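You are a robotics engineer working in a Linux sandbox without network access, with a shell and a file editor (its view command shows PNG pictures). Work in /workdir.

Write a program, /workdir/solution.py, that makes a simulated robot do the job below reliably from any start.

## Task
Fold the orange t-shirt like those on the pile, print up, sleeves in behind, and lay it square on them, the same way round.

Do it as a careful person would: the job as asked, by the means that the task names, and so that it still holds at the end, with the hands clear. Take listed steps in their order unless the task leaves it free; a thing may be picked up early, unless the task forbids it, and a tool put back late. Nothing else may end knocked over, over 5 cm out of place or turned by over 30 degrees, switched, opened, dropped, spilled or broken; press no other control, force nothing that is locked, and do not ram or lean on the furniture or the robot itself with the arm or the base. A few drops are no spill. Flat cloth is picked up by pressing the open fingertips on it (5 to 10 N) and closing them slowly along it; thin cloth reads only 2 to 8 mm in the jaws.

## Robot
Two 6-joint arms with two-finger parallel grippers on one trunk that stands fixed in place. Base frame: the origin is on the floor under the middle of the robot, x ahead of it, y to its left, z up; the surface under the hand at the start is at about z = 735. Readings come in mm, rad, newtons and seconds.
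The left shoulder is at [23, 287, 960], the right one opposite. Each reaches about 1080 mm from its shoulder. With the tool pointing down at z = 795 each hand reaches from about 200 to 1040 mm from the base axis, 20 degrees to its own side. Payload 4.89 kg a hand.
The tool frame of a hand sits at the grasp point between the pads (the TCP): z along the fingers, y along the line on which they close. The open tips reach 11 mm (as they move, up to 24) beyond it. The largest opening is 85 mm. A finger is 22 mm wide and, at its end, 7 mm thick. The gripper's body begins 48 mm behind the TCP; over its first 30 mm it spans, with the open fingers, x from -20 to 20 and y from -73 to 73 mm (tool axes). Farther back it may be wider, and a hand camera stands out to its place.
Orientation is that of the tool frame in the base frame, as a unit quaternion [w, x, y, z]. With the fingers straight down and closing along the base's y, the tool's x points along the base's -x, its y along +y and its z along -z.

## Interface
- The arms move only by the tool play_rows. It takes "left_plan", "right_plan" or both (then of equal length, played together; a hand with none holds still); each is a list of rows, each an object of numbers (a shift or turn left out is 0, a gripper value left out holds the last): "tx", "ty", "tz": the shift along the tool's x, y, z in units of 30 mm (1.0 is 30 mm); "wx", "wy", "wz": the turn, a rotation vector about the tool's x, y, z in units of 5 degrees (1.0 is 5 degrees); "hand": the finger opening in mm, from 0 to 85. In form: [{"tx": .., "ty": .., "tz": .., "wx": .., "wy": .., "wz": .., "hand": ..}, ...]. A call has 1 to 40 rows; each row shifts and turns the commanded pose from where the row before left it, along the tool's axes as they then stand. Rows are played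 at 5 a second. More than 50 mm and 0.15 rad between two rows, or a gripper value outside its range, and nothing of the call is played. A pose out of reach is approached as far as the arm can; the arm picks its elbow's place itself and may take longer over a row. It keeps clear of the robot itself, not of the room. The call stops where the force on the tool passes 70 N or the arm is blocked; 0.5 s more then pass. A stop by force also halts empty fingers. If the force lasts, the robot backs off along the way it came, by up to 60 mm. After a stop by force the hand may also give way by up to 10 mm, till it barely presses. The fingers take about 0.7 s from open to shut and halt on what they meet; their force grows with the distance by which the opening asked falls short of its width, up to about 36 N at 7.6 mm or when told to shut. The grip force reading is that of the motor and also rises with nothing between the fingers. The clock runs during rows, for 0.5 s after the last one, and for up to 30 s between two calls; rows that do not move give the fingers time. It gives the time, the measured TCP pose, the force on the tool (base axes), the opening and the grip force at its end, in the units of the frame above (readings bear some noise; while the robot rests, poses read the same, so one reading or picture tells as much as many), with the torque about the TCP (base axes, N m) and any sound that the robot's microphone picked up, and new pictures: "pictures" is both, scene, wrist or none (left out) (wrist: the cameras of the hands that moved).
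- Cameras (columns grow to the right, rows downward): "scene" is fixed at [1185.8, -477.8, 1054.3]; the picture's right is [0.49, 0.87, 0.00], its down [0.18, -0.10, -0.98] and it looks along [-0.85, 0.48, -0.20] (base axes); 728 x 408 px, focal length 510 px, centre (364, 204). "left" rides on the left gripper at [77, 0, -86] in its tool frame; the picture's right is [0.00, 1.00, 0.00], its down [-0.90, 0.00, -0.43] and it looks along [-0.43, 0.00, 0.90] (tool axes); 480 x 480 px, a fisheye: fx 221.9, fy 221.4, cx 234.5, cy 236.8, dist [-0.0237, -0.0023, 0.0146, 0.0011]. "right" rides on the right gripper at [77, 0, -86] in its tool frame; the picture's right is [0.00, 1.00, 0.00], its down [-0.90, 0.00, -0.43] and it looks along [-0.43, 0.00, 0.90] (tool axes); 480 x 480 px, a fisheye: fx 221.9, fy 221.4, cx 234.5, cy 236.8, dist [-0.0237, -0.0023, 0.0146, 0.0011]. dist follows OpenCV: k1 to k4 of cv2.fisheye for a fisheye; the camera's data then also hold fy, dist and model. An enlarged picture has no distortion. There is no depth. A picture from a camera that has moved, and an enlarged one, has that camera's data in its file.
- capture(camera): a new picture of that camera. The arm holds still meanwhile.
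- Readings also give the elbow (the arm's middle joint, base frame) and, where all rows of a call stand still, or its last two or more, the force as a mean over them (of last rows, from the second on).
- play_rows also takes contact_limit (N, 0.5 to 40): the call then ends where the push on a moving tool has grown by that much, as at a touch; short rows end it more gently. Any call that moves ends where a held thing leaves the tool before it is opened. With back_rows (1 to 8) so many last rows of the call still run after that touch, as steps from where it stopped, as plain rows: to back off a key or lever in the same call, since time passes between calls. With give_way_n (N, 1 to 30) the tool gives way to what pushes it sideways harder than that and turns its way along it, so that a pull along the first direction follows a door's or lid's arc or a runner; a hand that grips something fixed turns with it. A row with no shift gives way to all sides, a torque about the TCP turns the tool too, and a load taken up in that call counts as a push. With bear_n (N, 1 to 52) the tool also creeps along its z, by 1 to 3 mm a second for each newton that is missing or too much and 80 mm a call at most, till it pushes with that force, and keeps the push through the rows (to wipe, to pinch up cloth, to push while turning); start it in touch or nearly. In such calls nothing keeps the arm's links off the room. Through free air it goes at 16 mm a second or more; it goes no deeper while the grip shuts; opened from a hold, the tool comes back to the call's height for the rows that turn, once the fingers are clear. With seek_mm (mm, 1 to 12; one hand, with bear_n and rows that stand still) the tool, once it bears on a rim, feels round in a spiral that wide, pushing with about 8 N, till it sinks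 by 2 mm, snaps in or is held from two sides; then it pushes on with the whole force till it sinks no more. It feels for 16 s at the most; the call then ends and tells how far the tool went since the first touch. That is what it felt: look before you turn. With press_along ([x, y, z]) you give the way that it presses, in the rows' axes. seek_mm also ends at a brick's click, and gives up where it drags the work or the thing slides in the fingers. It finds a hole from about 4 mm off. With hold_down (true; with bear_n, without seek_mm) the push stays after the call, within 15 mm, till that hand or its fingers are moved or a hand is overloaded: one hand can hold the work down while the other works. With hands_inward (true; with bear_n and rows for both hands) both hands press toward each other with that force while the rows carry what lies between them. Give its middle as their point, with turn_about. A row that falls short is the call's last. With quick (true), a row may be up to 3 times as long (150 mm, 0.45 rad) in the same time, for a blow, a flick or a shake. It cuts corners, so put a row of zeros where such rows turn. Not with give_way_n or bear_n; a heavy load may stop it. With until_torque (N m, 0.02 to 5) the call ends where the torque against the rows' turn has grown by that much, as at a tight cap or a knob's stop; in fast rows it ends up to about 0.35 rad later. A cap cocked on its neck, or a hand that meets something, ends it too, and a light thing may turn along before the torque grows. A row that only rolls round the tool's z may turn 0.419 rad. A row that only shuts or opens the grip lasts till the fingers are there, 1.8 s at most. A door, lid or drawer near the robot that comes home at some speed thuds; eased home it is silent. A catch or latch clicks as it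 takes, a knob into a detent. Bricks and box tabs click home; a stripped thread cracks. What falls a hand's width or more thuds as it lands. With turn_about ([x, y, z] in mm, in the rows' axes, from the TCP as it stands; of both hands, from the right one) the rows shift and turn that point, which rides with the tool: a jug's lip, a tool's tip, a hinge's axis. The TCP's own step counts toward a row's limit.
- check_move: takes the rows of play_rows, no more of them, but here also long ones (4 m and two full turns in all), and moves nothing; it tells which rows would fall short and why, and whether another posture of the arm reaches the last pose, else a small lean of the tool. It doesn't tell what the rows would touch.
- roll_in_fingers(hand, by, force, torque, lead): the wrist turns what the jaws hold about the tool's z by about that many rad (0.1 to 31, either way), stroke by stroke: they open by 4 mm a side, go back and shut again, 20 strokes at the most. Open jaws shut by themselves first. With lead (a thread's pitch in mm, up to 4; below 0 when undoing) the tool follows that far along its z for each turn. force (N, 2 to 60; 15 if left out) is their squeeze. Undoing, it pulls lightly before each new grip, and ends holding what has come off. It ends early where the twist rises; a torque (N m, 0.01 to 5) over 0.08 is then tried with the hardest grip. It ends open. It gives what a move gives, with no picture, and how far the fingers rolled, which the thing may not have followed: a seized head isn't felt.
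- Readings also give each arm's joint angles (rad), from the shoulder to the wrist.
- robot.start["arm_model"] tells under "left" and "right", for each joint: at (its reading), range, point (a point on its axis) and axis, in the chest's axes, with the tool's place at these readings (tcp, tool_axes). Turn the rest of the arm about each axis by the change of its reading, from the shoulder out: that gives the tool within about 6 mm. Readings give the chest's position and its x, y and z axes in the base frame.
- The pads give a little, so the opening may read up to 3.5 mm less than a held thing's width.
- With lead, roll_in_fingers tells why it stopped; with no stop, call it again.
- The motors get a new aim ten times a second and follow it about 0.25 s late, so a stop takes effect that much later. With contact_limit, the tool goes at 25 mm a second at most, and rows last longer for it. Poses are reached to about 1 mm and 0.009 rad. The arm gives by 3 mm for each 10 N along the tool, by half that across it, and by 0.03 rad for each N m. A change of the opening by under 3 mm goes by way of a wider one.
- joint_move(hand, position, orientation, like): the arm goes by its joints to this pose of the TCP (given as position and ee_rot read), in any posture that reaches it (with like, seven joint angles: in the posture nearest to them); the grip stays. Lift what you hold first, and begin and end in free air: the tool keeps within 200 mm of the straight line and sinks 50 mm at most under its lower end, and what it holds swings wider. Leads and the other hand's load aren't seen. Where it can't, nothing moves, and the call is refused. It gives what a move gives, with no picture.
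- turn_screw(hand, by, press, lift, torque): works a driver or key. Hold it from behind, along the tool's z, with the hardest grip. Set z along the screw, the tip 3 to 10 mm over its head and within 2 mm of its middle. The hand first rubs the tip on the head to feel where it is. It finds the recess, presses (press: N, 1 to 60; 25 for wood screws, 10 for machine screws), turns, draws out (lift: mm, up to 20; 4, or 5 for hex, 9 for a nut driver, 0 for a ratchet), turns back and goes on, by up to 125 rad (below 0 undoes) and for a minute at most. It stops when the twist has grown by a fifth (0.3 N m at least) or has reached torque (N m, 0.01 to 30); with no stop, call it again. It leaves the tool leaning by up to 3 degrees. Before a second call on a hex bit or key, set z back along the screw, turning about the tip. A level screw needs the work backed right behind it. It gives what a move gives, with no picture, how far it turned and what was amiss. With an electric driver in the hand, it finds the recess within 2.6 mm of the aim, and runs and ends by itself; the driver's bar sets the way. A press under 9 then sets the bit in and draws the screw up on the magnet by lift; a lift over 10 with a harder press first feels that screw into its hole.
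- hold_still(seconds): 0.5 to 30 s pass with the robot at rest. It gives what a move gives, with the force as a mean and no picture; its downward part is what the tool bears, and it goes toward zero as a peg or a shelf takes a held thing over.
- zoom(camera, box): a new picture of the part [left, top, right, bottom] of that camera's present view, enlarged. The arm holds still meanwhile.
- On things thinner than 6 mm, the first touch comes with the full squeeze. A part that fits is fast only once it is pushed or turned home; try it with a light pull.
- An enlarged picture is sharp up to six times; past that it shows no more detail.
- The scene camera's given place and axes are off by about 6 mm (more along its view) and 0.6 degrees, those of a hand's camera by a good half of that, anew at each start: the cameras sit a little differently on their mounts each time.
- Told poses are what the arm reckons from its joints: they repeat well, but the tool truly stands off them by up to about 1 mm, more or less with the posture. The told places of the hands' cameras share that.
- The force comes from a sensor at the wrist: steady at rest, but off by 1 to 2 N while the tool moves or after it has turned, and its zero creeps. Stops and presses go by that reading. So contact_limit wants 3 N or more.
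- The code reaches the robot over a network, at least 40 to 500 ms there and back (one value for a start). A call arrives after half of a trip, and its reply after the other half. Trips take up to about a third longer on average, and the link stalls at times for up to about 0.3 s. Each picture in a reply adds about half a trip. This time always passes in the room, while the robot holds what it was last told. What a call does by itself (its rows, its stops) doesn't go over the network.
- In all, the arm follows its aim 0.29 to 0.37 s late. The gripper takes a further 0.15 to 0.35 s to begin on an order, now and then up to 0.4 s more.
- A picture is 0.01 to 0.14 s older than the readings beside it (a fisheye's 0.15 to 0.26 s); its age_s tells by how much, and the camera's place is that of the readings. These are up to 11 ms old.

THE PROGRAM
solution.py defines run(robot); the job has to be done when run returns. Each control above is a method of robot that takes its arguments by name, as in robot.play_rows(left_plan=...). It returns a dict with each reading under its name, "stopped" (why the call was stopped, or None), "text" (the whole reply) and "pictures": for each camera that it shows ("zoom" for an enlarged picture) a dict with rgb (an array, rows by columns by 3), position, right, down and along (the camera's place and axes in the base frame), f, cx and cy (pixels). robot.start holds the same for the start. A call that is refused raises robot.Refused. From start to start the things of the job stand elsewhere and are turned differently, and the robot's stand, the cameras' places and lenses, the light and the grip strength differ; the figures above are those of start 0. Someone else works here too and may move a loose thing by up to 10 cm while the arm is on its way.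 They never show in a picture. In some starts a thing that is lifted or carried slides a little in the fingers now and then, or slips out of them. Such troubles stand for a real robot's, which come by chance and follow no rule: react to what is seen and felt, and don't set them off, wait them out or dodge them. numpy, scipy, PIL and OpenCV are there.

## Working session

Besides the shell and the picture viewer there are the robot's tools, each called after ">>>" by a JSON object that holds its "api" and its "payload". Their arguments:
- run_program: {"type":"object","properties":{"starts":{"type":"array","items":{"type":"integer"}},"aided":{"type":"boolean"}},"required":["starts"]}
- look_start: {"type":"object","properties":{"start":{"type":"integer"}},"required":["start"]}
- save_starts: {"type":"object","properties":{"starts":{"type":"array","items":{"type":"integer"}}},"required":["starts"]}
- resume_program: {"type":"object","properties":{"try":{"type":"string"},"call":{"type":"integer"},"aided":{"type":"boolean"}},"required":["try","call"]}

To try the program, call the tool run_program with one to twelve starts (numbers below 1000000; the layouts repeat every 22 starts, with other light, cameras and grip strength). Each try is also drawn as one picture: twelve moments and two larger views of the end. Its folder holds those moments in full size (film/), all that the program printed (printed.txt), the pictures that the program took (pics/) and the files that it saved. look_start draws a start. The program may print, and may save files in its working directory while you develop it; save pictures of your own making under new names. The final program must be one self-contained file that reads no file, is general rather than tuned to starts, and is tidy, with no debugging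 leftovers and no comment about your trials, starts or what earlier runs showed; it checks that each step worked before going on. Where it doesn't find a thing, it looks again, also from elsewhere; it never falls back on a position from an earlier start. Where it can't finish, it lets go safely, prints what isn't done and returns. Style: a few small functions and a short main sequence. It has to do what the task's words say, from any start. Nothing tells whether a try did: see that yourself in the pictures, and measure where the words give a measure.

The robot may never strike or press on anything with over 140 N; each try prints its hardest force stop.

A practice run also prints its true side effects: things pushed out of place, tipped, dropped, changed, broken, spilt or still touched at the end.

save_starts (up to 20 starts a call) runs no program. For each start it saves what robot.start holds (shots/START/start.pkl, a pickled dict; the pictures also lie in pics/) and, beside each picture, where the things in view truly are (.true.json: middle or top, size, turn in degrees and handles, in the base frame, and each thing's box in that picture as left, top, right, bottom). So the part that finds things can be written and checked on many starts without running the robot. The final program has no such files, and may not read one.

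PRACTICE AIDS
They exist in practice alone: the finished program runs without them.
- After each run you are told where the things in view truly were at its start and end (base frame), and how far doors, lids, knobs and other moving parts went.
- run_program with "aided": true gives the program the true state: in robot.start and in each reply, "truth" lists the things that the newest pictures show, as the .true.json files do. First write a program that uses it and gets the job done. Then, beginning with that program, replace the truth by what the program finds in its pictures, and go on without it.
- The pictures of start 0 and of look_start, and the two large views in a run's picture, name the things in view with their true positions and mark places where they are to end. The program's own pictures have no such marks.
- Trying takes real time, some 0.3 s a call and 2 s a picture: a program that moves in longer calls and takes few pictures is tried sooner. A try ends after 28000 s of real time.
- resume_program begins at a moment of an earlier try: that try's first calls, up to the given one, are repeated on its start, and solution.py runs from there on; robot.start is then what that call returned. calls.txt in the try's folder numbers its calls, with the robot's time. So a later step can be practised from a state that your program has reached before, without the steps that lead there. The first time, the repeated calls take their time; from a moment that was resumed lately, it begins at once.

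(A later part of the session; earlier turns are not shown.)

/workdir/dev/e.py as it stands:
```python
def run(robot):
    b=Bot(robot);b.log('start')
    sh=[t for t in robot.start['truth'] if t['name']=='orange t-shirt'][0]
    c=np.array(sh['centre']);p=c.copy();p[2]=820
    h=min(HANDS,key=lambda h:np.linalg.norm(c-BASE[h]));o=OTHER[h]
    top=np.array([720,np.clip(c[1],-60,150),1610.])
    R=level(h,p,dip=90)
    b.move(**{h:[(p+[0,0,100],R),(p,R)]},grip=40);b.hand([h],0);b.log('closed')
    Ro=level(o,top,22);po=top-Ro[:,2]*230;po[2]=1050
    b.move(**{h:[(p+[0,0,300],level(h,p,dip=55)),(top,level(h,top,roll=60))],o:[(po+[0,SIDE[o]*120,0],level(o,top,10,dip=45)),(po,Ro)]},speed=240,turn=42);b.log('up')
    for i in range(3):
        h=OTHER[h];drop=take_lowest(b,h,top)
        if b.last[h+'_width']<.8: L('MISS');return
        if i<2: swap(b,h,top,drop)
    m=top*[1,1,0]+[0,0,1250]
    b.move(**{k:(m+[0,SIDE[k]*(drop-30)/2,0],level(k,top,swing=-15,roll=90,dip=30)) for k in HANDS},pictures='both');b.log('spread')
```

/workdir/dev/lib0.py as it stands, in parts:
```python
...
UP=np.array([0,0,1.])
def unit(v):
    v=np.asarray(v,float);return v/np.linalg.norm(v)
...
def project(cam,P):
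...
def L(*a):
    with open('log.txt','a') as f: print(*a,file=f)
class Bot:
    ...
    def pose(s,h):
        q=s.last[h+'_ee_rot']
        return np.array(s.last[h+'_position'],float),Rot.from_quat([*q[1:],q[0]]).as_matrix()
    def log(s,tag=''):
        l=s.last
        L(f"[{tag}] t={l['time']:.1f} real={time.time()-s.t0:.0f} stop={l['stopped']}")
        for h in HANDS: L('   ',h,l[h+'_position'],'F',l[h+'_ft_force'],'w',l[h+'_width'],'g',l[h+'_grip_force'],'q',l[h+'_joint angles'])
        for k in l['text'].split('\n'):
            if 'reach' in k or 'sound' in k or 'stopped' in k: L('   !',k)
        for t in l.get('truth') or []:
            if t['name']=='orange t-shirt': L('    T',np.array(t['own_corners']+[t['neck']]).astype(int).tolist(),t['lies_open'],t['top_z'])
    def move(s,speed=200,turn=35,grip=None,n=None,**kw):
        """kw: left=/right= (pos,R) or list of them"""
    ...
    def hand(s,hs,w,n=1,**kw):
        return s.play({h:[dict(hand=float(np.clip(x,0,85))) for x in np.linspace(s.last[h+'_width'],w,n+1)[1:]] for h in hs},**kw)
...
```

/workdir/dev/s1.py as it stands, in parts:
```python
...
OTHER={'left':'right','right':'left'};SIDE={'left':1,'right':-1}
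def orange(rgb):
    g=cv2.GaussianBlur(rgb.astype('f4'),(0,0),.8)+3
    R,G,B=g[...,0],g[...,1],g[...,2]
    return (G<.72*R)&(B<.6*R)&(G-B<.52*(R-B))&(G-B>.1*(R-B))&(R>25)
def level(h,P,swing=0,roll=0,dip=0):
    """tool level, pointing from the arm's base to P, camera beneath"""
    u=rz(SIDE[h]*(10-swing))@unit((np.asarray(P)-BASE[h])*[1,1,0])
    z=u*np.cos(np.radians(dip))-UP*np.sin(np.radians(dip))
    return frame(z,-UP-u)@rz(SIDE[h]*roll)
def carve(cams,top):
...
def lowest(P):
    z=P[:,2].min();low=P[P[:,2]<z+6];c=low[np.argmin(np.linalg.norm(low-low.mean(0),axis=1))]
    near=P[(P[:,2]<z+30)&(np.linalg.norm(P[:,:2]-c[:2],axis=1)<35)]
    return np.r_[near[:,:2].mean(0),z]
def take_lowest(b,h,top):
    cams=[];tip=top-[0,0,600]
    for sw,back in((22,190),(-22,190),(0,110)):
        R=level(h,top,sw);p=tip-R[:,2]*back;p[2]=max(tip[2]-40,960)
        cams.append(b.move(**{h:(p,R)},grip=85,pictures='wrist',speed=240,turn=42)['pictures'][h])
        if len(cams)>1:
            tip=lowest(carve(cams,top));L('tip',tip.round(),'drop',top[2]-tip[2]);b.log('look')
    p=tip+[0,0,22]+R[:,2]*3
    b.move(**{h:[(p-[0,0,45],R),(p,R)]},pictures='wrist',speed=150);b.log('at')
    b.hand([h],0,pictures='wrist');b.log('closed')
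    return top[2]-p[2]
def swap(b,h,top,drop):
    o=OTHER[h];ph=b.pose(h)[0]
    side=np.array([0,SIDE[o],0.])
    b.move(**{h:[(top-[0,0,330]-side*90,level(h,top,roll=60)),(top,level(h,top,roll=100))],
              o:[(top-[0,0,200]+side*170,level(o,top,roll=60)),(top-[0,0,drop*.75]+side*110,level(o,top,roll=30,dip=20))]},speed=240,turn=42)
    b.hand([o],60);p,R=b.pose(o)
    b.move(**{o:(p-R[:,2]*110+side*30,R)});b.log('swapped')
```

>>> {"api": "run_program", "payload": {"starts": [0,1,2,4,5,7,8,9,12,15,20,23], "aided": true}}

```text
start 0: the program ran to its end; ended at 23 s after 8 calls; force stops 0; side effects: shop tee is still touched; picture: runs/005_start0/film.png
truly, at the start (base frame, mm): orange t-shirt middle [796.0, -135.0, 765.0], its own corners (two of the hem, then the upper outer ends) [[747.0, -71.0, 737.0], [770.0, -151.0, 740.0], [735.0, -196.0, 736.0], [806.0, -30.0, 736.0]], the middle of its top edge [860.0, -214.0, 744.0], 17% lying open; folded orange t-shirt middle [584.0, -417.0, 766.0], turned -143.0 degrees; folded orange t-shirt middle [587.0, -426.0, 745.0], turned -145.0 degrees
truly, at the end (base frame, mm): orange t-shirt middle [747.0, -40.0, 1436.0], its own corners (two of the hem, then the upper outer ends) [[751.0, -104.0, 1424.0], [757.0, -55.0, 1472.0], [822.0, -55.0, 1309.0], [689.0, -71.0, 1245.0]], the middle of its top edge [823.0, -5.0, 1290.0], 11% lying open

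start 1: the program ran to its end; ended at 22 s after 8 calls; force stops 0; side effects: shop tee is still touched; picture: runs/005_start1/film.png
truly, at the start (base frame, mm): orange t-shirt middle [661.0, -32.0, 765.0], its own corners (two of the hem, then the upper outer ends) [[583.0, -13.0, 737.0], [651.0, -61.0, 740.0], [652.0, -117.0, 736.0], [603.0, 56.0, 736.0]], the middle of its top edge [761.0, -53.0, 744.0], 18% lying open; folded orange t-shirt middle [654.0, -336.0, 766.0], turned -76.0 degrees; folded orange t-shirt middle [664.0, -323.0, 745.0], turned -79.0 degrees; aluminium knob middle [540.0, 420.0, 743.0], turned -90.0 degrees; copper dome tweeter middle [615.0, 450.0, 744.0], turned -90.0 degrees; felt damper middle [615.0, 510.0, 755.0], turned -90.0 degrees; walnut front plate middle [745.0, 470.0, 745.0], turned -88.0 degrees; leaflet middle [939.0, 530.0, 868.0], turned -90.0 degrees
truly, at the end (base frame, mm): orange t-shirt middle [757.0, -10.0, 1416.0], its own corners (two of the hem, then the upper outer ends) [[763.0, -63.0, 1402.0], [765.0, -26.0, 1477.0], [830.0, -31.0, 1293.0], [693.0, -51.0, 1219.0]], the middle of its top edge [826.0, 48.0, 1264.0], 11% lying open

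start 2: the program ran to its end; ended at 22 s after 8 calls; force stops 0; side effects: shop tee is still touched; picture: runs/005_start2/film.png
truly, at the start (base frame, mm): orange t-shirt middle [781.0, 8.0, 765.0], its own corners (two of the hem, then the upper outer ends) [[740.0, 77.0, 737.0], [752.0, -5.0, 740.0], [712.0, -45.0, 736.0], [804.0, 110.0, 736.0]], the middle of its top edge [834.0, -79.0, 744.0], 18% lying open; folded orange t-shirt middle [593.0, -234.0, 766.0], turned -120.0 degrees; folded orange t-shirt middle [609.0, -232.0, 745.0], turned -122.0 degrees
truly, at the end (base frame, mm): orange t-shirt middle [761.0, -10.0, 1426.0], its own corners (two of the hem, then the upper outer ends) [[744.0, 62.0, 1419.0], [731.0, -5.0, 1476.0], [689.0, -30.0, 1290.0], [790.0, 87.0, 1249.0]], the middle of its top edge [756.0, -105.0, 1270.0], 12% lying open; folded orange t-shirt middle [593.0, -234.0, 766.0], turned -120.0 degrees; folded orange t-shirt middle [609.0, -232.0, 745.0], turned -122.0 degrees

start 4: the program ran to its end; ended at 23 s after 8 calls; force stops 0; side effects: shop tee is still touched; picture: runs/005_start4/film.png
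truly, at the start (base frame, mm): orange t-shirt middle [498.0, 18.0, 765.0], its own corners (two of the hem, then the upper outer ends) [[420.0, 36.0, 737.0], [488.0, -11.0, 740.0], [490.0, -68.0, 736.0], [439.0, 105.0, 736.0]], the middle of its top edge [598.0, -2.0, 744.0], 18% lying open; leaflet middle [739.0, 530.0, 868.0], turned -90.0 degrees; folded orange t-shirt middle [479.0, -273.0, 766.0], turned -79.0 degrees; walnut front plate middle [545.0, 470.0, 745.0], turned -88.0 degrees; folded orange t-shirt middle [490.0, -261.0, 745.0], turned -82.0 degrees; copper dome tweeter middle [415.0, 450.0, 744.0], turned -90.0 degrees; felt damper middle [415.0, 510.0, 755.0], turned -90.0 degrees; aluminium knob middle [340.0, 420.0, 743.0], turned -90.0 degrees
truly, at the end (base frame, mm): orange t-shirt middle [753.0, 5.0, 1394.0], its own corners (two of the hem, then the upper outer ends) [[699.0, 0.0, 1401.0], [711.0, -24.0, 1482.0], [732.0, -77.0, 1272.0], [700.0, 87.0, 1210.0]], the middle of its top edge [818.0, -62.0, 1224.0], 12% lying open; folded orange t-shirt middle [479.0, -273.0, 766.0], turned -79.0 degrees

start 5: the program ran to its end; ended at 22 s after 8 calls; force stops 0; side effects: shop tee is still touched; picture: runs/005_start5/film.png
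truly, at the start (base frame, mm): orange t-shirt middle [722.0, 80.0, 765.0], its own corners (two of the hem, then the upper outer ends) [[713.0, 160.0, 737.0], [691.0, 80.0, 740.0], [638.0, 61.0, 736.0], [786.0, 164.0, 736.0]], the middle of its top edge [734.0, -21.0, 744.0], 18% lying open; folded orange t-shirt middle [521.0, -242.0, 766.0], turned -136.0 degrees; folded orange t-shirt middle [529.0, -246.0, 745.0], turned -138.0 degrees
truly, at the end (base frame, mm): orange t-shirt middle [753.0, 68.0, 1439.0], its own corners (two of the hem, then the upper outer ends) [[747.0, 145.0, 1443.0], [742.0, 84.0, 1471.0], [697.0, 74.0, 1292.0], [806.0, 136.0, 1268.0]], the middle of its top edge [686.0, 4.0, 1289.0], 11% lying open

start 7: the program ran to its end; ended at 18 s after 8 calls; force stops 0; side effects: shop tee is still touched; picture: runs/005_start7/film.png
truly, at the start (base frame, mm): orange t-shirt middle [770.0, 67.0, 765.0], its own corners (two of the hem, then the upper outer ends) [[690.0, 76.0, 737.0], [762.0, 37.0, 740.0], [770.0, -20.0, 736.0], [702.0, 147.0, 736.0]], the middle of its top edge [871.0, 56.0, 744.0], 18% lying open; folded orange t-shirt middle [721.0, -161.0, 766.0], turned -90.0 degrees; folded orange t-shirt middle [730.0, -158.0, 745.0], turned -93.0 degrees; aluminium knob middle [640.0, 520.0, 743.0], turned -90.0 degrees; copper dome tweeter middle [715.0, 550.0, 744.0], turned -90.0 degrees; felt damper middle [715.0, 610.0, 755.0], turned -90.0 degrees
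truly, at the end (base frame, mm): orange t-shirt middle [756.0, 58.0, 1393.0], its own corners (two of the hem, then the upper outer ends) [[690.0, 111.0, 1416.0], [707.0, 37.0, 1474.0], [704.0, -1.0, 1263.0], [759.0, 158.0, 1215.0]], the middle of its top edge [769.0, -39.0, 1227.0], 13% lying open; folded orange t-shirt middle [721.0, -161.0, 766.0], turned -90.0 degrees; folded orange t-shirt middle [730.0, -158.0, 745.0], turned -93.0 degrees

start 8: the program ran to its end; ended at 24 s after 8 calls; force stops 0; side effects: shop tee is still touched; picture: runs/005_start8/film.png
truly, at the start (base frame, mm): orange t-shirt middle [489.0, 542.0, 765.0], its own corners (two of the hem, then the upper outer ends) [[417.0, 577.0, 737.0], [473.0, 516.0, 740.0], [461.0, 460.0, 736.0], [452.0, 640.0, 736.0]], the middle of its top edge [582.0, 499.0, 744.0], 18% lying open; folded orange t-shirt middle [470.0, 191.0, 766.0], turned -72.0 degrees; folded orange t-shirt middle [479.0, 205.0, 745.0], turned -75.0 degrees
truly, at the end (base frame, mm): orange t-shirt middle [751.0, 134.0, 1427.0], its own corners (two of the hem, then the upper outer ends) [[721.0, 196.0, 1417.0], [733.0, 139.0, 1471.0], [688.0, 94.0, 1290.0], [775.0, 219.0, 1248.0]], the middle of its top edge [742.0, 51.0, 1274.0], 12% lying open

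start 9: the program ran to its end; ended at 25 s after 8 calls; force stops 0; side effects: shop tee is still touched; picture: runs/005_start9/film.png
truly, at the start (base frame, mm): orange t-shirt middle [696.0, -87.0, 765.0], its own corners (two of the hem, then the upper outer ends) [[616.0, -96.0, 737.0], [696.0, -117.0, 740.0], [716.0, -171.0, 736.0], [612.0, -24.0, 736.0]], the middle of its top edge [797.0, -73.0, 744.0], 18% lying open; folded orange t-shirt middle [664.0, -391.0, 766.0], turned -80.0 degrees; folded orange t-shirt middle [675.0, -379.0, 745.0], turned -83.0 degrees; aluminium knob middle [540.0, 320.0, 743.0], turned -90.0 degrees; copper dome tweeter middle [615.0, 350.0, 744.0], turned -90.0 degrees; felt damper middle [615.0, 410.0, 755.0], turned -90.0 degrees; walnut front plate middle [745.0, 370.0, 745.0], turned -88.0 degrees
truly, at the end (base frame, mm): orange t-shirt middle [754.0, -46.0, 1407.0], its own corners (two of the hem, then the upper outer ends) [[813.0, -98.0, 1412.0], [804.0, -36.0, 1497.0], [806.0, 7.0, 1274.0], [745.0, -135.0, 1217.0]], the middle of its top edge [770.0, 48.0, 1251.0], 11% lying open

start 12: the program ran to its end; ended at 22 s after 8 calls; force stops 0; side effects: shop tee is still touched; picture: runs/005_start12/film.png
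truly, at the start (base frame, mm): orange t-shirt middle [795.0, -36.0, 765.0], its own corners (two of the hem, then the upper outer ends) [[716.0, -23.0, 737.0], [787.0, -65.0, 740.0], [792.0, -122.0, 736.0], [732.0, 48.0, 736.0]], the middle of its top edge [896.0, -51.0, 744.0], 18% lying open; aluminium knob middle [640.0, 420.0, 743.0], turned -90.0 degrees; copper dome tweeter middle [715.0, 450.0, 744.0], turned -90.0 degrees; felt damper middle [715.0, 510.0, 755.0], turned -90.0 degrees; folded orange t-shirt middle [831.0, -369.0, 766.0], turned -83.0 degrees; folded orange t-shirt middle [843.0, -359.0, 745.0], turned -85.0 degrees; walnut front plate middle [845.0, 470.0, 745.0], turned -88.0 degrees
truly, at the end (base frame, mm): orange t-shirt middle [749.0, -18.0, 1413.0], its own corners (two of the hem, then the upper outer ends) [[805.0, -59.0, 1409.0], [782.0, -32.0, 1484.0], [797.0, 43.0, 1287.0], [755.0, -106.0, 1225.0]], the middle of its top edge [745.0, 73.0, 1254.0], 12% lying open

start 15: the program ran to its end; ended at 21 s after 8 calls; force stops 0; side effects: shop tee is still touched; picture: runs/005_start15/film.png
truly, at the start (base frame, mm): orange t-shirt middle [670.0, 10.0, 765.0], its own corners (two of the hem, then the upper outer ends) [[596.0, 40.0, 737.0], [656.0, -17.0, 740.0], [648.0, -73.0, 736.0], [626.0, 106.0, 736.0]], the middle of its top edge [765.0, -26.0, 744.0], 18% lying open; folded orange t-shirt middle [797.0, -209.0, 766.0], turned -105.0 degrees; folded orange t-shirt middle [807.0, -211.0, 745.0], turned -107.0 degrees; aluminium knob middle [590.0, 470.0, 743.0], turned -90.0 degrees; copper dome tweeter middle [665.0, 500.0, 744.0], turned -90.0 degrees
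truly, at the end (base frame, mm): orange t-shirt middle [755.0, 2.0, 1393.0], its own corners (two of the hem, then the upper outer ends) [[701.0, 43.0, 1408.0], [708.0, -5.0, 1473.0], [695.0, -60.0, 1264.0], [750.0, 100.0, 1214.0]], the middle of its top edge [786.0, -87.0, 1220.0], 12% lying open; folded orange t-shirt middle [797.0, -209.0, 766.0], turned -105.0 degrees; folded orange t-shirt middle [807.0, -211.0, 745.0], turned -107.0 degrees

start 20: the program ran to its end; ended at 23 s after 8 calls; force stops 0; side effects: shop tee is still touched; picture: runs/005_start20/film.png
truly, at the start (base frame, mm): orange t-shirt middle [478.0, 19.0, 765.0], its own corners (two of the hem, then the upper outer ends) [[409.0, 61.0, 737.0], [458.0, -6.0, 740.0], [441.0, -60.0, 736.0], [450.0, 120.0, 736.0]], the middle of its top edge [565.0, -33.0, 744.0], 18% lying open; folded orange t-shirt middle [504.0, -329.0, 766.0], turned -63.0 degrees; folded orange t-shirt middle [511.0, -320.0, 745.0], turned -65.0 degrees; leaflet middle [738.0, 530.0, 868.0], turned -90.0 degrees; walnut front plate middle [545.0, 470.0, 745.0], turned -88.0 degrees; copper dome tweeter middle [415.0, 450.0, 744.0], turned -90.0 degrees; felt damper middle [415.0, 510.0, 755.0], turned -90.0 degrees; aluminium knob middle [340.0, 420.0, 743.0], turned -90.0 degrees
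truly, at the end (base frame, mm): orange t-shirt middle [751.0, 11.0, 1391.0], its own corners (two of the hem, then the upper outer ends) [[693.0, 46.0, 1407.0], [709.0, -3.0, 1470.0], [704.0, -58.0, 1264.0], [737.0, 113.0, 1212.0]], the middle of its top edge [781.0, -77.0, 1216.0], 12% lying open

start 23: the program ran to its end; ended at 24 s after 8 calls; force stops 0; side effects: shop tee is still touched; picture: runs/005_start23/film.png
truly, at the start (base frame, mm): orange t-shirt middle [661.0, -32.0, 765.0], its own corners (two of the hem, then the upper outer ends) [[583.0, -13.0, 737.0], [651.0, -61.0, 740.0], [652.0, -117.0, 736.0], [603.0, 56.0, 736.0]], the middle of its top edge [761.0, -53.0, 744.0], 18% lying open; aluminium knob middle [540.0, 420.0, 743.0], turned -90.0 degrees; folded orange t-shirt middle [654.0, -336.0, 766.0], turned -76.0 degrees; copper dome tweeter middle [615.0, 450.0, 744.0], turned -90.0 degrees; folded orange t-shirt middle [664.0, -323.0, 745.0], turned -79.0 degrees; felt damper middle [615.0, 510.0, 755.0], turned -90.0 degrees; walnut front plate middle [745.0, 470.0, 745.0], turned -88.0 degrees
truly, at the end (base frame, mm): orange t-shirt middle [750.0, -12.0, 1415.0], its own corners (two of the hem, then the upper outer ends) [[774.0, -78.0, 1406.0], [777.0, -33.0, 1481.0], [827.0, 21.0, 1291.0], [724.0, -91.0, 1223.0]], the middle of its top edge [769.0, 78.0, 1259.0], 12% lying open
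```

```bash
cd /workdir; ls runs/005_start1; for d in runs/005*; do echo $d $(grep -E '^\[' $d/log.txt | tail -1); done; cut -c1-150 runs/005_start1/log.txt | grep -vE '^    (left|right)'
```

```text
calls.txt
film
film.png
log.txt
pics
printed.txt
solution.py
runs/005_start0 [closed] t=22.3 real=158 stop=None
runs/005_start1 [closed] t=21.7 real=160 stop=None
runs/005_start12 [closed] t=22.4 real=177 stop=None
runs/005_start15 [closed] t=21.1 real=149 stop=None
runs/005_start2 [closed] t=22.4 real=183 stop=None
runs/005_start20 [closed] t=23.1 real=156 stop=None
runs/005_start23 [closed] t=23.5 real=185 stop=None
runs/005_start4 [closed] t=23.3 real=165 stop=None
runs/005_start5 [closed] t=21.9 real=175 stop=None
runs/005_start7 [closed] t=18.1 real=124 stop=None
runs/005_start8 [closed] t=23.9 real=185 stop=None
runs/005_start9 [closed] t=24.3 real=245 stop=None
[start] t=0.0 real=0 stop=None
    T [[583, -13, 737], [651, -61, 740], [652, -117, 736], [603, 56, 736], [761, -53, 744]] 0.18 823.0
[closed] t=8.3 real=51 stop=None
    T [[583, -13, 737], [651, -61, 738], [652, -117, 736], [603, 56, 736], [761, -54, 745]] 0.18 809.0
[up] t=12.7 real=93 stop=None
    T [[763, -63, 1402], [766, -26, 1477], [834, -34, 1294], [696, -49, 1219], [833, 48, 1266]] 0.12 1624.0
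tip [ 640.   20. 1110.] drop 500.0
[look] t=15.9 real=119 stop=None
    T [[763, -63, 1402], [765, -26, 1477], [830, -32, 1293], [692, -49, 1219], [827, 48, 1264]] 0.12 1624.0
tip [ 646.   33. 1140.] drop 470.0
[look] t=17.4 real=132 stop=None
    T [[763, -62, 1402], [765, -26, 1477], [830, -33, 1293], [693, -48, 1219], [828, 47, 1265]] 0.11 1624.0
[at] t=19.7 real=147 stop=None
    T [[764, -63, 1402], [765, -26, 1477], [830, -32, 1293], [693, -50, 1219], [826, 48, 1264]] 0.12 1624.0
[closed] t=21.7 real=160 stop=None
    T [[763, -63, 1402], [765, -26, 1477], [830, -31, 1293], [693, -51, 1219], [826, 48, 1264]] 0.11 1624.0
MISS
```

```bash
cd /workdir; grep tip runs/005_start{0,4,7,20}/log.txt; ls runs/005_start1/pics | grep png | xargs; cat dev/lib0.py dev/s1.py > /tmp/t.py; cat >> /tmp/t.py <<'E'
import glob
rows=[]
for s in (1,4):
    row=[]
    for f in sorted(glob.glob(f'runs/005_start{s}/pics/*.png'))[3:7]:
        im=cv2.imread(f);m=orange(im[:,:,::-1]).astype('u1')
        cv2.drawContours(im,cv2.findContours(m,cv2.RETR_LIST,1)[0],-1,(255,255,0),1);row.append(im)
    rows.append(np.hstack(row))
cv2.imwrite('v/a.jpg',np.vstack(rows))
E
python3 /tmp/t.py
```

```text
runs/005_start0/log.txt:tip [ 640.   -5. 1135.] drop 475.0
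runs/005_start0/log.txt:tip [ 644.   11. 1160.] drop 450.0
runs/005_start4/log.txt:tip [ 641.  -28. 1070.] drop 540.0
runs/005_start4/log.txt:tip [ 636.  -21. 1080.] drop 530.0
runs/005_start7/log.txt:tip [ 647.   12. 1085.] drop 525.0
runs/005_start7/log.txt:tip [ 646.    9. 1085.] drop 525.0
runs/005_start20/log.txt:tip [ 637.  -37. 1070.] drop 540.0
runs/005_start20/log.txt:tip [ 637.  -37. 1075.] drop 535.0
000_left.png 000_right.png 000_scene.png 005_left.png 007_left.png 008_left.png 009_left.png 011_left.png
```

View /workdir/v/a.jpg

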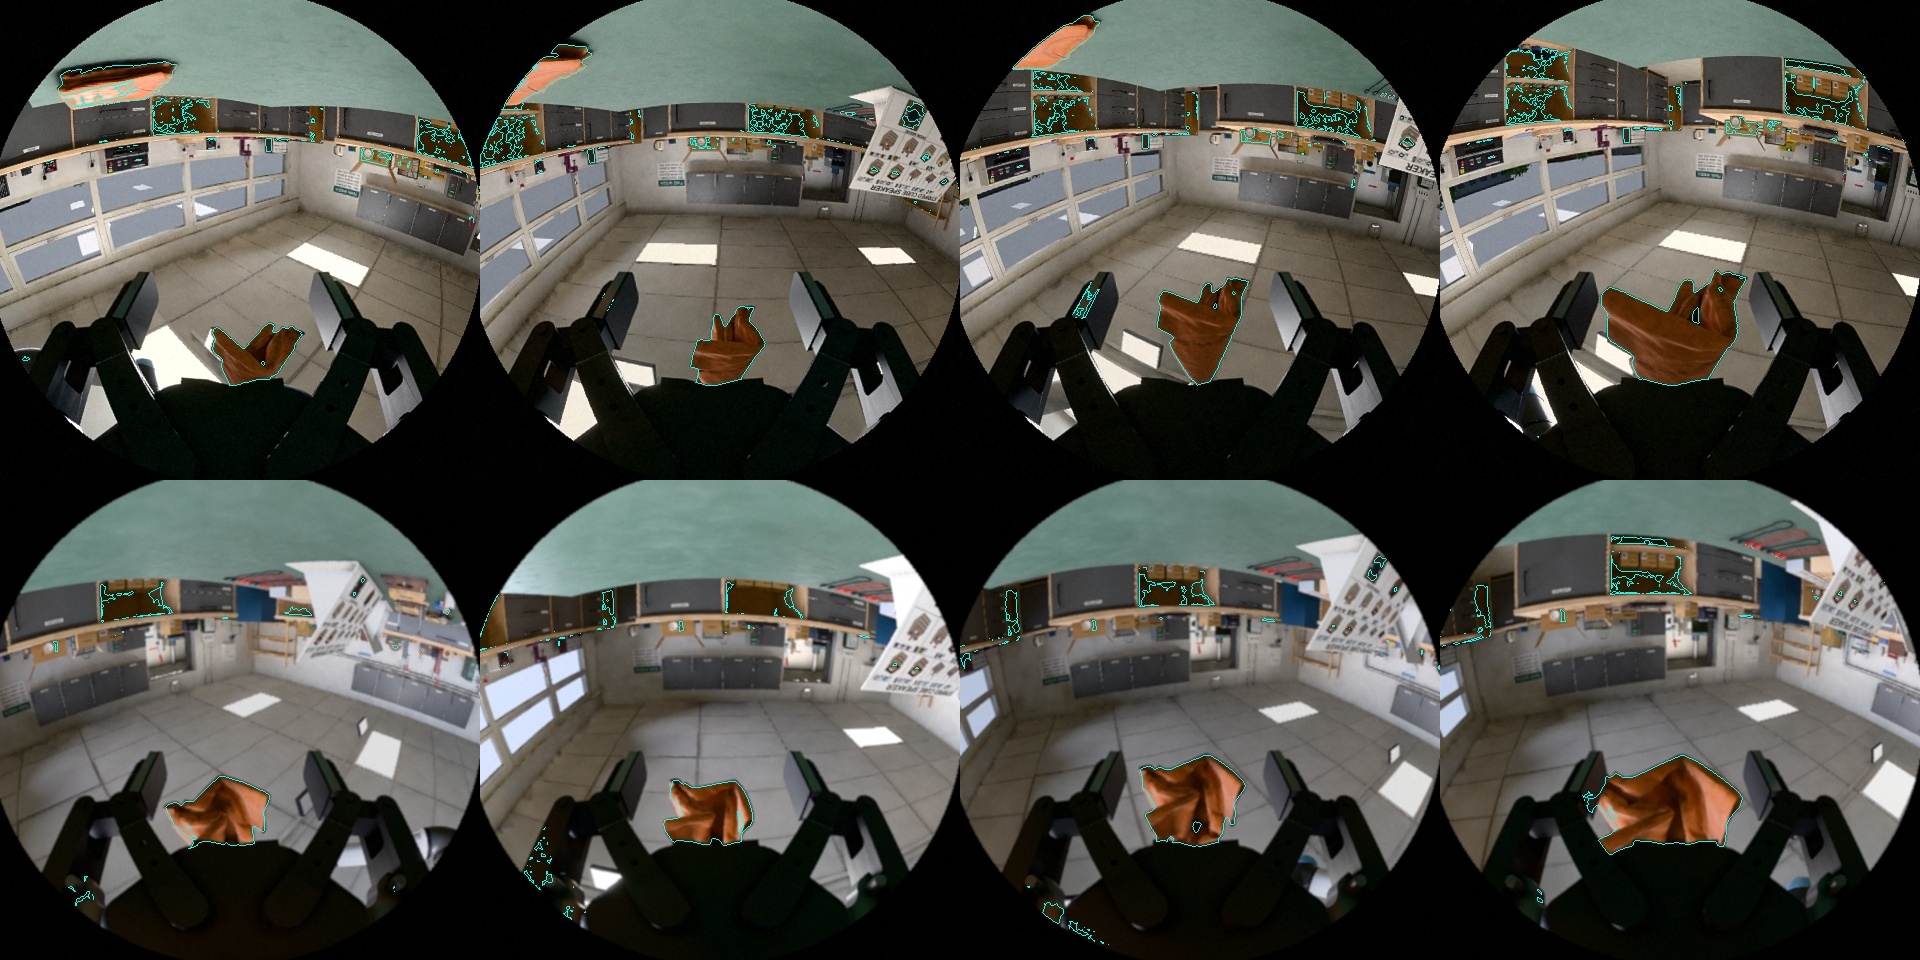

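```bash
cd /workdir; python3 - <<'E'
s=open('dev/s1.py').read()
a=s.index("def take_lowest");b=s.index("def swap")
s=s[:a]+'''def rough_bottom(c,top):
    u=np.cross(UP,unit((top-c['position'])*[1,1,0]))
    A,Z=np.meshgrid(np.arange(-180,181,4.),np.arange(-760,0,4.));P=top+A[...,None]*u+Z[...,None]*UP
    x,y,th=project(c,P);m=cv2.remap(orange(c['rgb']).astype('u1'),x.astype('f4'),y.astype('f4'),0)
    m[P[...,2]<c['position'][2]+10]=0
    n,lab,st,_=cv2.connectedComponentsWithStats(m);k=1+st[1:,4].argmax()
    return P[lab==k][:,2].min()
def take_lowest(b,h,top):
    cams=[];o=OTHER[h];axis=top+b.pose(o)[1][:,2]*25
    R=level(h,top,24);p=axis-R[:,2]*200;p[2]=970
    c=b.move(**{h:(p,R)},grip=85,pictures='wrist',speed=240,turn=42)['pictures'][h]
    z=rough_bottom(c,axis);L('rough',z)
    for sw in (24,-24):
        R=level(h,top,sw);p=axis-R[:,2]*190;p[2]=max(z+77-15,960)
        cams.append(b.move(**{h:(p,R)},pictures='wrist',speed=240,turn=42)['pictures'][h])
    tip=lowest(carve(cams,axis));L('tip2',tip.round())
    R=level(h,top,0);p=axis-R[:,2]*170;p[2]=tip[2]+77
    cams.append(b.move(**{h:(p,R)},pictures='wrist',speed=240,turn=42)['pictures'][h])
    tip=lowest(carve(cams,axis));L('tip3',tip.round(),'drop',top[2]-tip[2]);b.log('look')
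    R=level(h,top,dip=-np.clip((tip[2]-1000)/6,0,25))
    g=tip+[0,0,20]-R[:,2]*3;p[2]=tip[2]-45+R[2,2]*-150
    b.move(**{h:[(p,R),(g-[0,0,55],R),(g,R)]},pictures='wrist',speed=200);b.log('at')
    b.hand([h],0,pictures='wrist');b.log('closed');L(b.last['text'][:150])
    return top[2]-g[2]
'''+s[b:]
open('dev/s1.py','w').write(s)
E
cat dev/lib0.py dev/s1.py dev/e.py > solution.py
```

```text
(no output)
```

>>> {"api": "run_program", "payload": {"starts": [1,2,4,7,20], "aided": true}}

```text
start 1: the program ran to its end; ended at 47 s after 18 calls; force stops 0; side effects: shop tee is still touched; picture: runs/006_start1/film.png
truly, at the start (base frame, mm): orange t-shirt middle [661.0, -32.0, 765.0], its own corners (two of the hem, then the upper outer ends) [[583.0, -13.0, 737.0], [651.0, -61.0, 740.0], [652.0, -117.0, 736.0], [603.0, 56.0, 736.0]], the middle of its top edge [761.0, -53.0, 744.0], 18% lying open; folded orange t-shirt middle [654.0, -336.0, 766.0], turned -76.0 degrees; folded orange t-shirt middle [664.0, -323.0, 745.0], turned -79.0 degrees; aluminium knob middle [540.0, 420.0, 743.0], turned -90.0 degrees; copper dome tweeter middle [615.0, 450.0, 744.0], turned -90.0 degrees; felt damper middle [615.0, 510.0, 755.0], turned -90.0 degrees; walnut front plate middle [745.0, 470.0, 745.0], turned -88.0 degrees; leaflet middle [939.0, 530.0, 868.0], turned -90.0 degrees
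truly, at the end (base frame, mm): orange t-shirt middle [749.0, -41.0, 1369.0], its own corners (two of the hem, then the upper outer ends) [[785.0, -25.0, 1244.0], [748.0, -101.0, 1088.0], [728.0, -1.0, 1199.0], [737.0, -15.0, 1604.0]], the middle of its top edge [687.0, 17.0, 1470.0], 13% lying open; folded orange t-shirt middle [654.0, -336.0, 766.0], turned -76.0 degrees

start 2: the program ran to its end; ended at 26 s after 9 calls; force stops 0; side effects: shop tee is still touched; picture: runs/006_start2/film.png
truly, at the start (base frame, mm): orange t-shirt middle [781.0, 8.0, 765.0], its own corners (two of the hem, then the upper outer ends) [[740.0, 77.0, 737.0], [752.0, -5.0, 740.0], [712.0, -45.0, 736.0], [804.0, 110.0, 736.0]], the middle of its top edge [834.0, -79.0, 744.0], 18% lying open; folded orange t-shirt middle [593.0, -234.0, 766.0], turned -120.0 degrees; folded orange t-shirt middle [609.0, -232.0, 745.0], turned -122.0 degrees
truly, at the end (base frame, mm): orange t-shirt middle [761.0, -10.0, 1426.0], its own corners (two of the hem, then the upper outer ends) [[744.0, 62.0, 1419.0], [730.0, -5.0, 1476.0], [689.0, -30.0, 1290.0], [790.0, 87.0, 1249.0]], the middle of its top edge [756.0, -105.0, 1270.0], 12% lying open

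start 4: the program ran to its end; ended at 27 s after 9 calls; force stops 0; side effects: shop tee is still touched; picture: runs/006_start4/film.png
truly, at the start (base frame, mm): orange t-shirt middle [498.0, 18.0, 765.0], its own corners (two of the hem, then the upper outer ends) [[420.0, 36.0, 737.0], [488.0, -11.0, 740.0], [490.0, -68.0, 736.0], [439.0, 105.0, 736.0]], the middle of its top edge [598.0, -2.0, 744.0], 18% lying open; leaflet middle [739.0, 530.0, 868.0], turned -90.0 degrees; folded orange t-shirt middle [479.0, -273.0, 766.0], turned -79.0 degrees; walnut front plate middle [545.0, 470.0, 745.0], turned -88.0 degrees; folded orange t-shirt middle [490.0, -261.0, 745.0], turned -82.0 degrees; copper dome tweeter middle [415.0, 450.0, 744.0], turned -90.0 degrees; felt damper middle [415.0, 510.0, 755.0], turned -90.0 degrees; aluminium knob middle [340.0, 420.0, 743.0], turned -90.0 degrees
truly, at the end (base frame, mm): orange t-shirt middle [753.0, 7.0, 1395.0], its own corners (two of the hem, then the upper outer ends) [[696.0, 3.0, 1403.0], [709.0, -18.0, 1484.0], [724.0, -71.0, 1273.0], [699.0, 88.0, 1210.0]], the middle of its top edge [821.0, -67.0, 1227.0], 12% lying open

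start 7: the program ran to its end; ended at 21 s after 9 calls; force stops 0; side effects: shop tee is still touched; picture: runs/006_start7/film.png
truly, at the start (base frame, mm): orange t-shirt middle [770.0, 67.0, 765.0], its own corners (two of the hem, then the upper outer ends) [[690.0, 76.0, 737.0], [762.0, 37.0, 740.0], [770.0, -20.0, 736.0], [702.0, 147.0, 736.0]], the middle of its top edge [871.0, 56.0, 744.0], 18% lying open; folded orange t-shirt middle [721.0, -161.0, 766.0], turned -90.0 degrees; folded orange t-shirt middle [730.0, -158.0, 745.0], turned -93.0 degrees; aluminium knob middle [640.0, 520.0, 743.0], turned -90.0 degrees; copper dome tweeter middle [715.0, 550.0, 744.0], turned -90.0 degrees; felt damper middle [715.0, 610.0, 755.0], turned -90.0 degrees
truly, at the end (base frame, mm): orange t-shirt middle [756.0, 59.0, 1393.0], its own corners (two of the hem, then the upper outer ends) [[698.0, 119.0, 1416.0], [707.0, 38.0, 1474.0], [706.0, 8.0, 1262.0], [755.0, 154.0, 1214.0]], the middle of its top edge [759.0, -39.0, 1226.0], 13% lying open

start 20: the program ran to its end; ended at 23 s after 9 calls; force stops 0; side effects: shop tee is still touched; picture: runs/006_start20/film.png
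truly, at the start (base frame, mm): orange t-shirt middle [478.0, 19.0, 765.0], its own corners (two of the hem, then the upper outer ends) [[409.0, 61.0, 737.0], [458.0, -6.0, 740.0], [441.0, -60.0, 736.0], [450.0, 120.0, 736.0]], the middle of its top edge [565.0, -33.0, 744.0], 18% lying open; folded orange t-shirt middle [504.0, -329.0, 766.0], turned -63.0 degrees; folded orange t-shirt middle [511.0, -320.0, 745.0], turned -65.0 degrees; leaflet middle [738.0, 530.0, 868.0], turned -90.0 degrees; walnut front plate middle [545.0, 470.0, 745.0], turned -88.0 degrees; copper dome tweeter middle [415.0, 450.0, 744.0], turned -90.0 degrees; felt damper middle [415.0, 510.0, 755.0], turned -90.0 degrees; aluminium knob middle [340.0, 420.0, 743.0], turned -90.0 degrees
truly, at the end (base frame, mm): orange t-shirt middle [754.0, 10.0, 1395.0], its own corners (two of the hem, then the upper outer ends) [[693.0, 46.0, 1409.0], [704.0, -5.0, 1473.0], [706.0, -83.0, 1273.0], [733.0, 108.0, 1218.0]], the middle of its top edge [814.0, -38.0, 1218.0], 13% lying open
```

```bash
cd /workdir; for d in runs/006*; do echo $d $(grep -E '^\[' $d/log.txt | tail -1) $(grep -oE 'drop.*|MISS' $d/log.txt); done; cut -c1-150 runs/006_start7/log.txt | grep -vE '^(    )?(left|right)'
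```

```text
runs/006_start1 [closed] t=47.2 real=215 stop=None drop 390.2007570149922 drop 515.0366234707767 MISS
runs/006_start2 [closed] t=25.5 real=139 stop=None drop 370.28996247927057 MISS
runs/006_start20 [closed] t=22.8 real=121 stop=None drop 400.04478674312395 MISS
runs/006_start4 [closed] t=27.0 real=135 stop=None drop 405.0955468179409 MISS
runs/006_start7 [closed] t=21.2 real=111 stop=None drop 399.9795962810788 MISS
[start] t=0.0 real=0 stop=None
    T [[690, 76, 737], [762, 37, 740], [770, -20, 736], [702, 147, 736], [871, 56, 744]] 0.18 823.0
[closed] t=5.6 real=21 stop=None
    T [[690, 76, 737], [762, 36, 739], [770, -20, 736], [702, 147, 736], [871, 56, 744]] 0.18 809.0
[up] t=10.0 real=48 stop=None
    T [[702, 121, 1416], [706, 40, 1475], [701, 11, 1263], [762, 158, 1215], [751, -39, 1227]] 0.13 1617.0
rough 1142.0204037189212
tip2 [ 684.   24. 1190.]
tip3 [ 695.   28. 1210.] drop 399.9795962810788
[look] t=16.2 real=86 stop=None
    T [[697, 119, 1416], [707, 38, 1474], [706, 8, 1262], [755, 154, 1214], [758, -40, 1226]] 0.12 1617.0
[at] t=19.2 real=101 stop=None
    T [[698, 119, 1416], [707, 39, 1474], [705, 8, 1262], [755, 154, 1214], [759, -40, 1226]] 0.12 1617.0
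[closed] t=21.2 real=111 stop=None
    T [[698, 119, 1416], [707, 38, 1474], [706, 8, 1262], [755, 154, 1214], [759, -39, 1226]] 0.13 1617.0
time: 21.2
MISS
```

```bash
cd /workdir; grep -E 'tip|rough' runs/006_start{1,2}/log.txt; cat > dev/flip.py <<'E'
import cv2,glob,sys,numpy as np
rows=[]
for a in sys.argv[1:]:
    d,i,j=a.split(':');fs=[f for f in sorted(glob.glob(f'runs/{d}/pics/*.png')) if 'scene' not in f][int(i):int(j)]
    rows.append(np.hstack([cv2.imread(f)[400:40:-1,420:60:-1] for f in fs]))
cv2.imwrite('v/a.jpg',np.vstack(rows))
E
python3 dev/flip.py 006_start7:3:8 006_start2:3:8 006_start1:9:14
```

```text
runs/006_start1/log.txt:rough 1213.7992429850078
runs/006_start1/log.txt:tip2 [ 689.  -27. 1220.]
runs/006_start1/log.txt:tip3 [ 689.  -27. 1220.] drop 390.2007570149922
runs/006_start1/log.txt:rough 1113.9633765292233
runs/006_start1/log.txt:tip2 [ 753. -107. 1090.]
runs/006_start1/log.txt:tip3 [ 750. -108. 1095.] drop 515.0366234707767
runs/006_start2/log.txt:rough 1157.7100375207294
runs/006_start2/log.txt:tip2 [ 718.  -13. 1220.]
runs/006_start2/log.txt:tip3 [ 711.  -28. 1240.] drop 370.28996247927057
```

View /workdir/v/a.jpg

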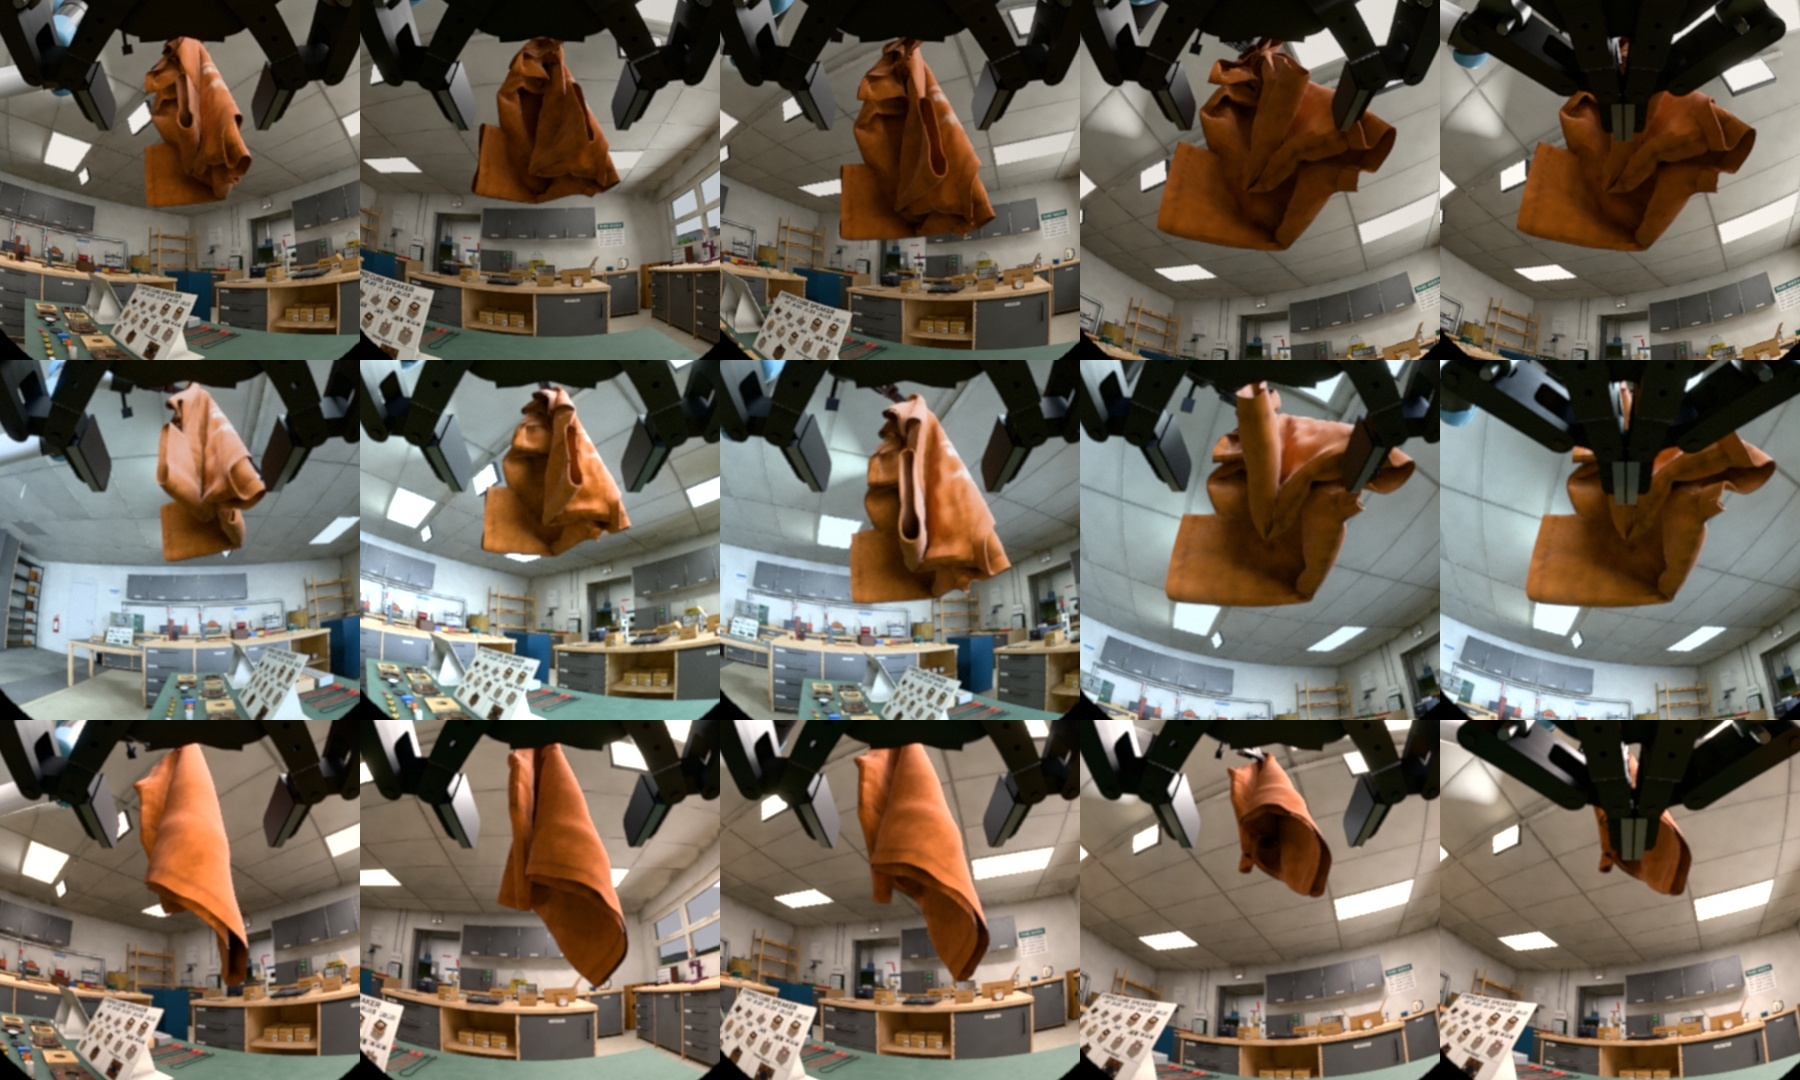

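```bash
cd /workdir; sed -n '/swapped/,$p' runs/006_start1/log.txt | cut -c1-420
```

```text
[swapped] t=35.6 real=178 stop=None
    left [719.5, -33.0, 1609.5] F [-0.6, -1.8, -5.1] w 3.5 g 6.6 q [0.436, 0.476, 0.0, 0.641, 2.686, 1.581, -1.744]
    right [623.6, -208.8, 1369.0] F [1.3, 0.1, 0.2] w 60.8 g 0.0 q [-0.009, -0.185, 0.0, 1.803, 2.815, 1.223, -0.66]
    T [[783, -24, 1243], [749, -103, 1088], [726, -3, 1198], [738, -15, 1603], [686, 14, 1470]] 0.13 1634.0
rough 1113.9633765292233
tip2 [ 753. -107. 1090.]
tip3 [ 750. -108. 1095.] drop 515.0366234707767
[look] t=43.7 real=205 stop=None
    left [719.2, -32.7, 1609.6] F [-0.6, -1.8, -4.9] w 3.5 g 6.0 q [0.436, 0.475, 0.0, 0.641, 2.686, 1.581, -1.744]
    right [583.3, -102.2, 1166.8] F [1.3, 0.5, 0.3] w 85.1 g 0.1 q [0.307, 0.255, 0.0, 2.208, 4.033, 1.524, 0.002]
    T [[785, -24, 1244], [748, -101, 1088], [728, -2, 1199], [738, -15, 1604], [687, 17, 1470]] 0.13 1634.0
[at] t=45.4 real=210 stop=None
    left [719.3, -32.4, 1609.5] F [-0.4, -1.3, -4.8] w 3.5 g 6.5 q [0.436, 0.475, 0.0, 0.641, 2.686, 1.581, -1.744]
    right [585.0, -101.3, 1024.5] F [1.3, 0.2, 0.3] w 85.1 g 0.1 q [0.304, 0.812, 0.0, 2.129, 4.758, 1.518, 0.016]
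   ! right hand out of reach, approached as far as the arm can: row 4 (row 4: joint 4 at its end (1 is at the shoulder); short by 16.0 mm and 0.035 rad)
    T [[786, -24, 1244], [749, -101, 1088], [729, -2, 1198], [738, -15, 1603], [687, 18, 1470]] 0.13 1634.0
[closed] t=47.2 real=215 stop=None
    left [719.1, -32.5, 1609.6] F [-0.9, -1.8, -4.5] w 3.5 g 5.9 q [0.436, 0.475, 0.0, 0.641, 2.686, 1.581, -1.744]
    right [584.9, -101.3, 1024.5] F [0.8, 0.1, 0.8] w 0.0 g 16.9 q [0.304, 0.812, 0.0, 2.129, 4.758, 1.518, 0.016]
    T [[785, -25, 1244], [748, -101, 1088], [728, -1, 1199], [737, -15, 1604], [687, 17, 1470]] 0.13 1634.0
time: 47.2
left_position: [719.1, -32.5, 1609.6]
left_ee_rot: [0.559, 0.626, 0.331, 0.433]
left_ft_force: [-0.9, -1.8, -4.5]
left_mean force: [-0.71, 
MISS
```

>>> {"api": "save_starts", "payload": {"starts": [26,42,48,64,70,86,92,108,114,130]}}

```text
shots/26: start.pkl, pics/000_scene.true.json, pics/000_right.true.json, pics/000_left.true.json
shots/42: start.pkl, pics/000_scene.true.json, pics/000_right.true.json, pics/000_left.true.json
shots/48: start.pkl, pics/000_scene.true.json, pics/000_right.true.json, pics/000_left.true.json
shots/64: start.pkl, pics/000_scene.true.json, pics/000_right.true.json, pics/000_left.true.json
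shots/70: start.pkl, pics/000_scene.true.json, pics/000_right.true.json, pics/000_left.true.json
shots/86: start.pkl, pics/000_scene.true.json, pics/000_right.true.json, pics/000_left.true.json
shots/92: start.pkl, pics/000_scene.true.json, pics/000_right.true.json, pics/000_left.true.json
shots/108: start.pkl, pics/000_scene.true.json, pics/000_right.true.json, pics/000_left.true.json
shots/114: start.pkl, pics/000_scene.true.json, pics/000_right.true.json, pics/000_left.true.json
shots/130: start.pkl, pics/000_scene.true.json, pics/000_right.true.json, pics/000_left.true.json
```

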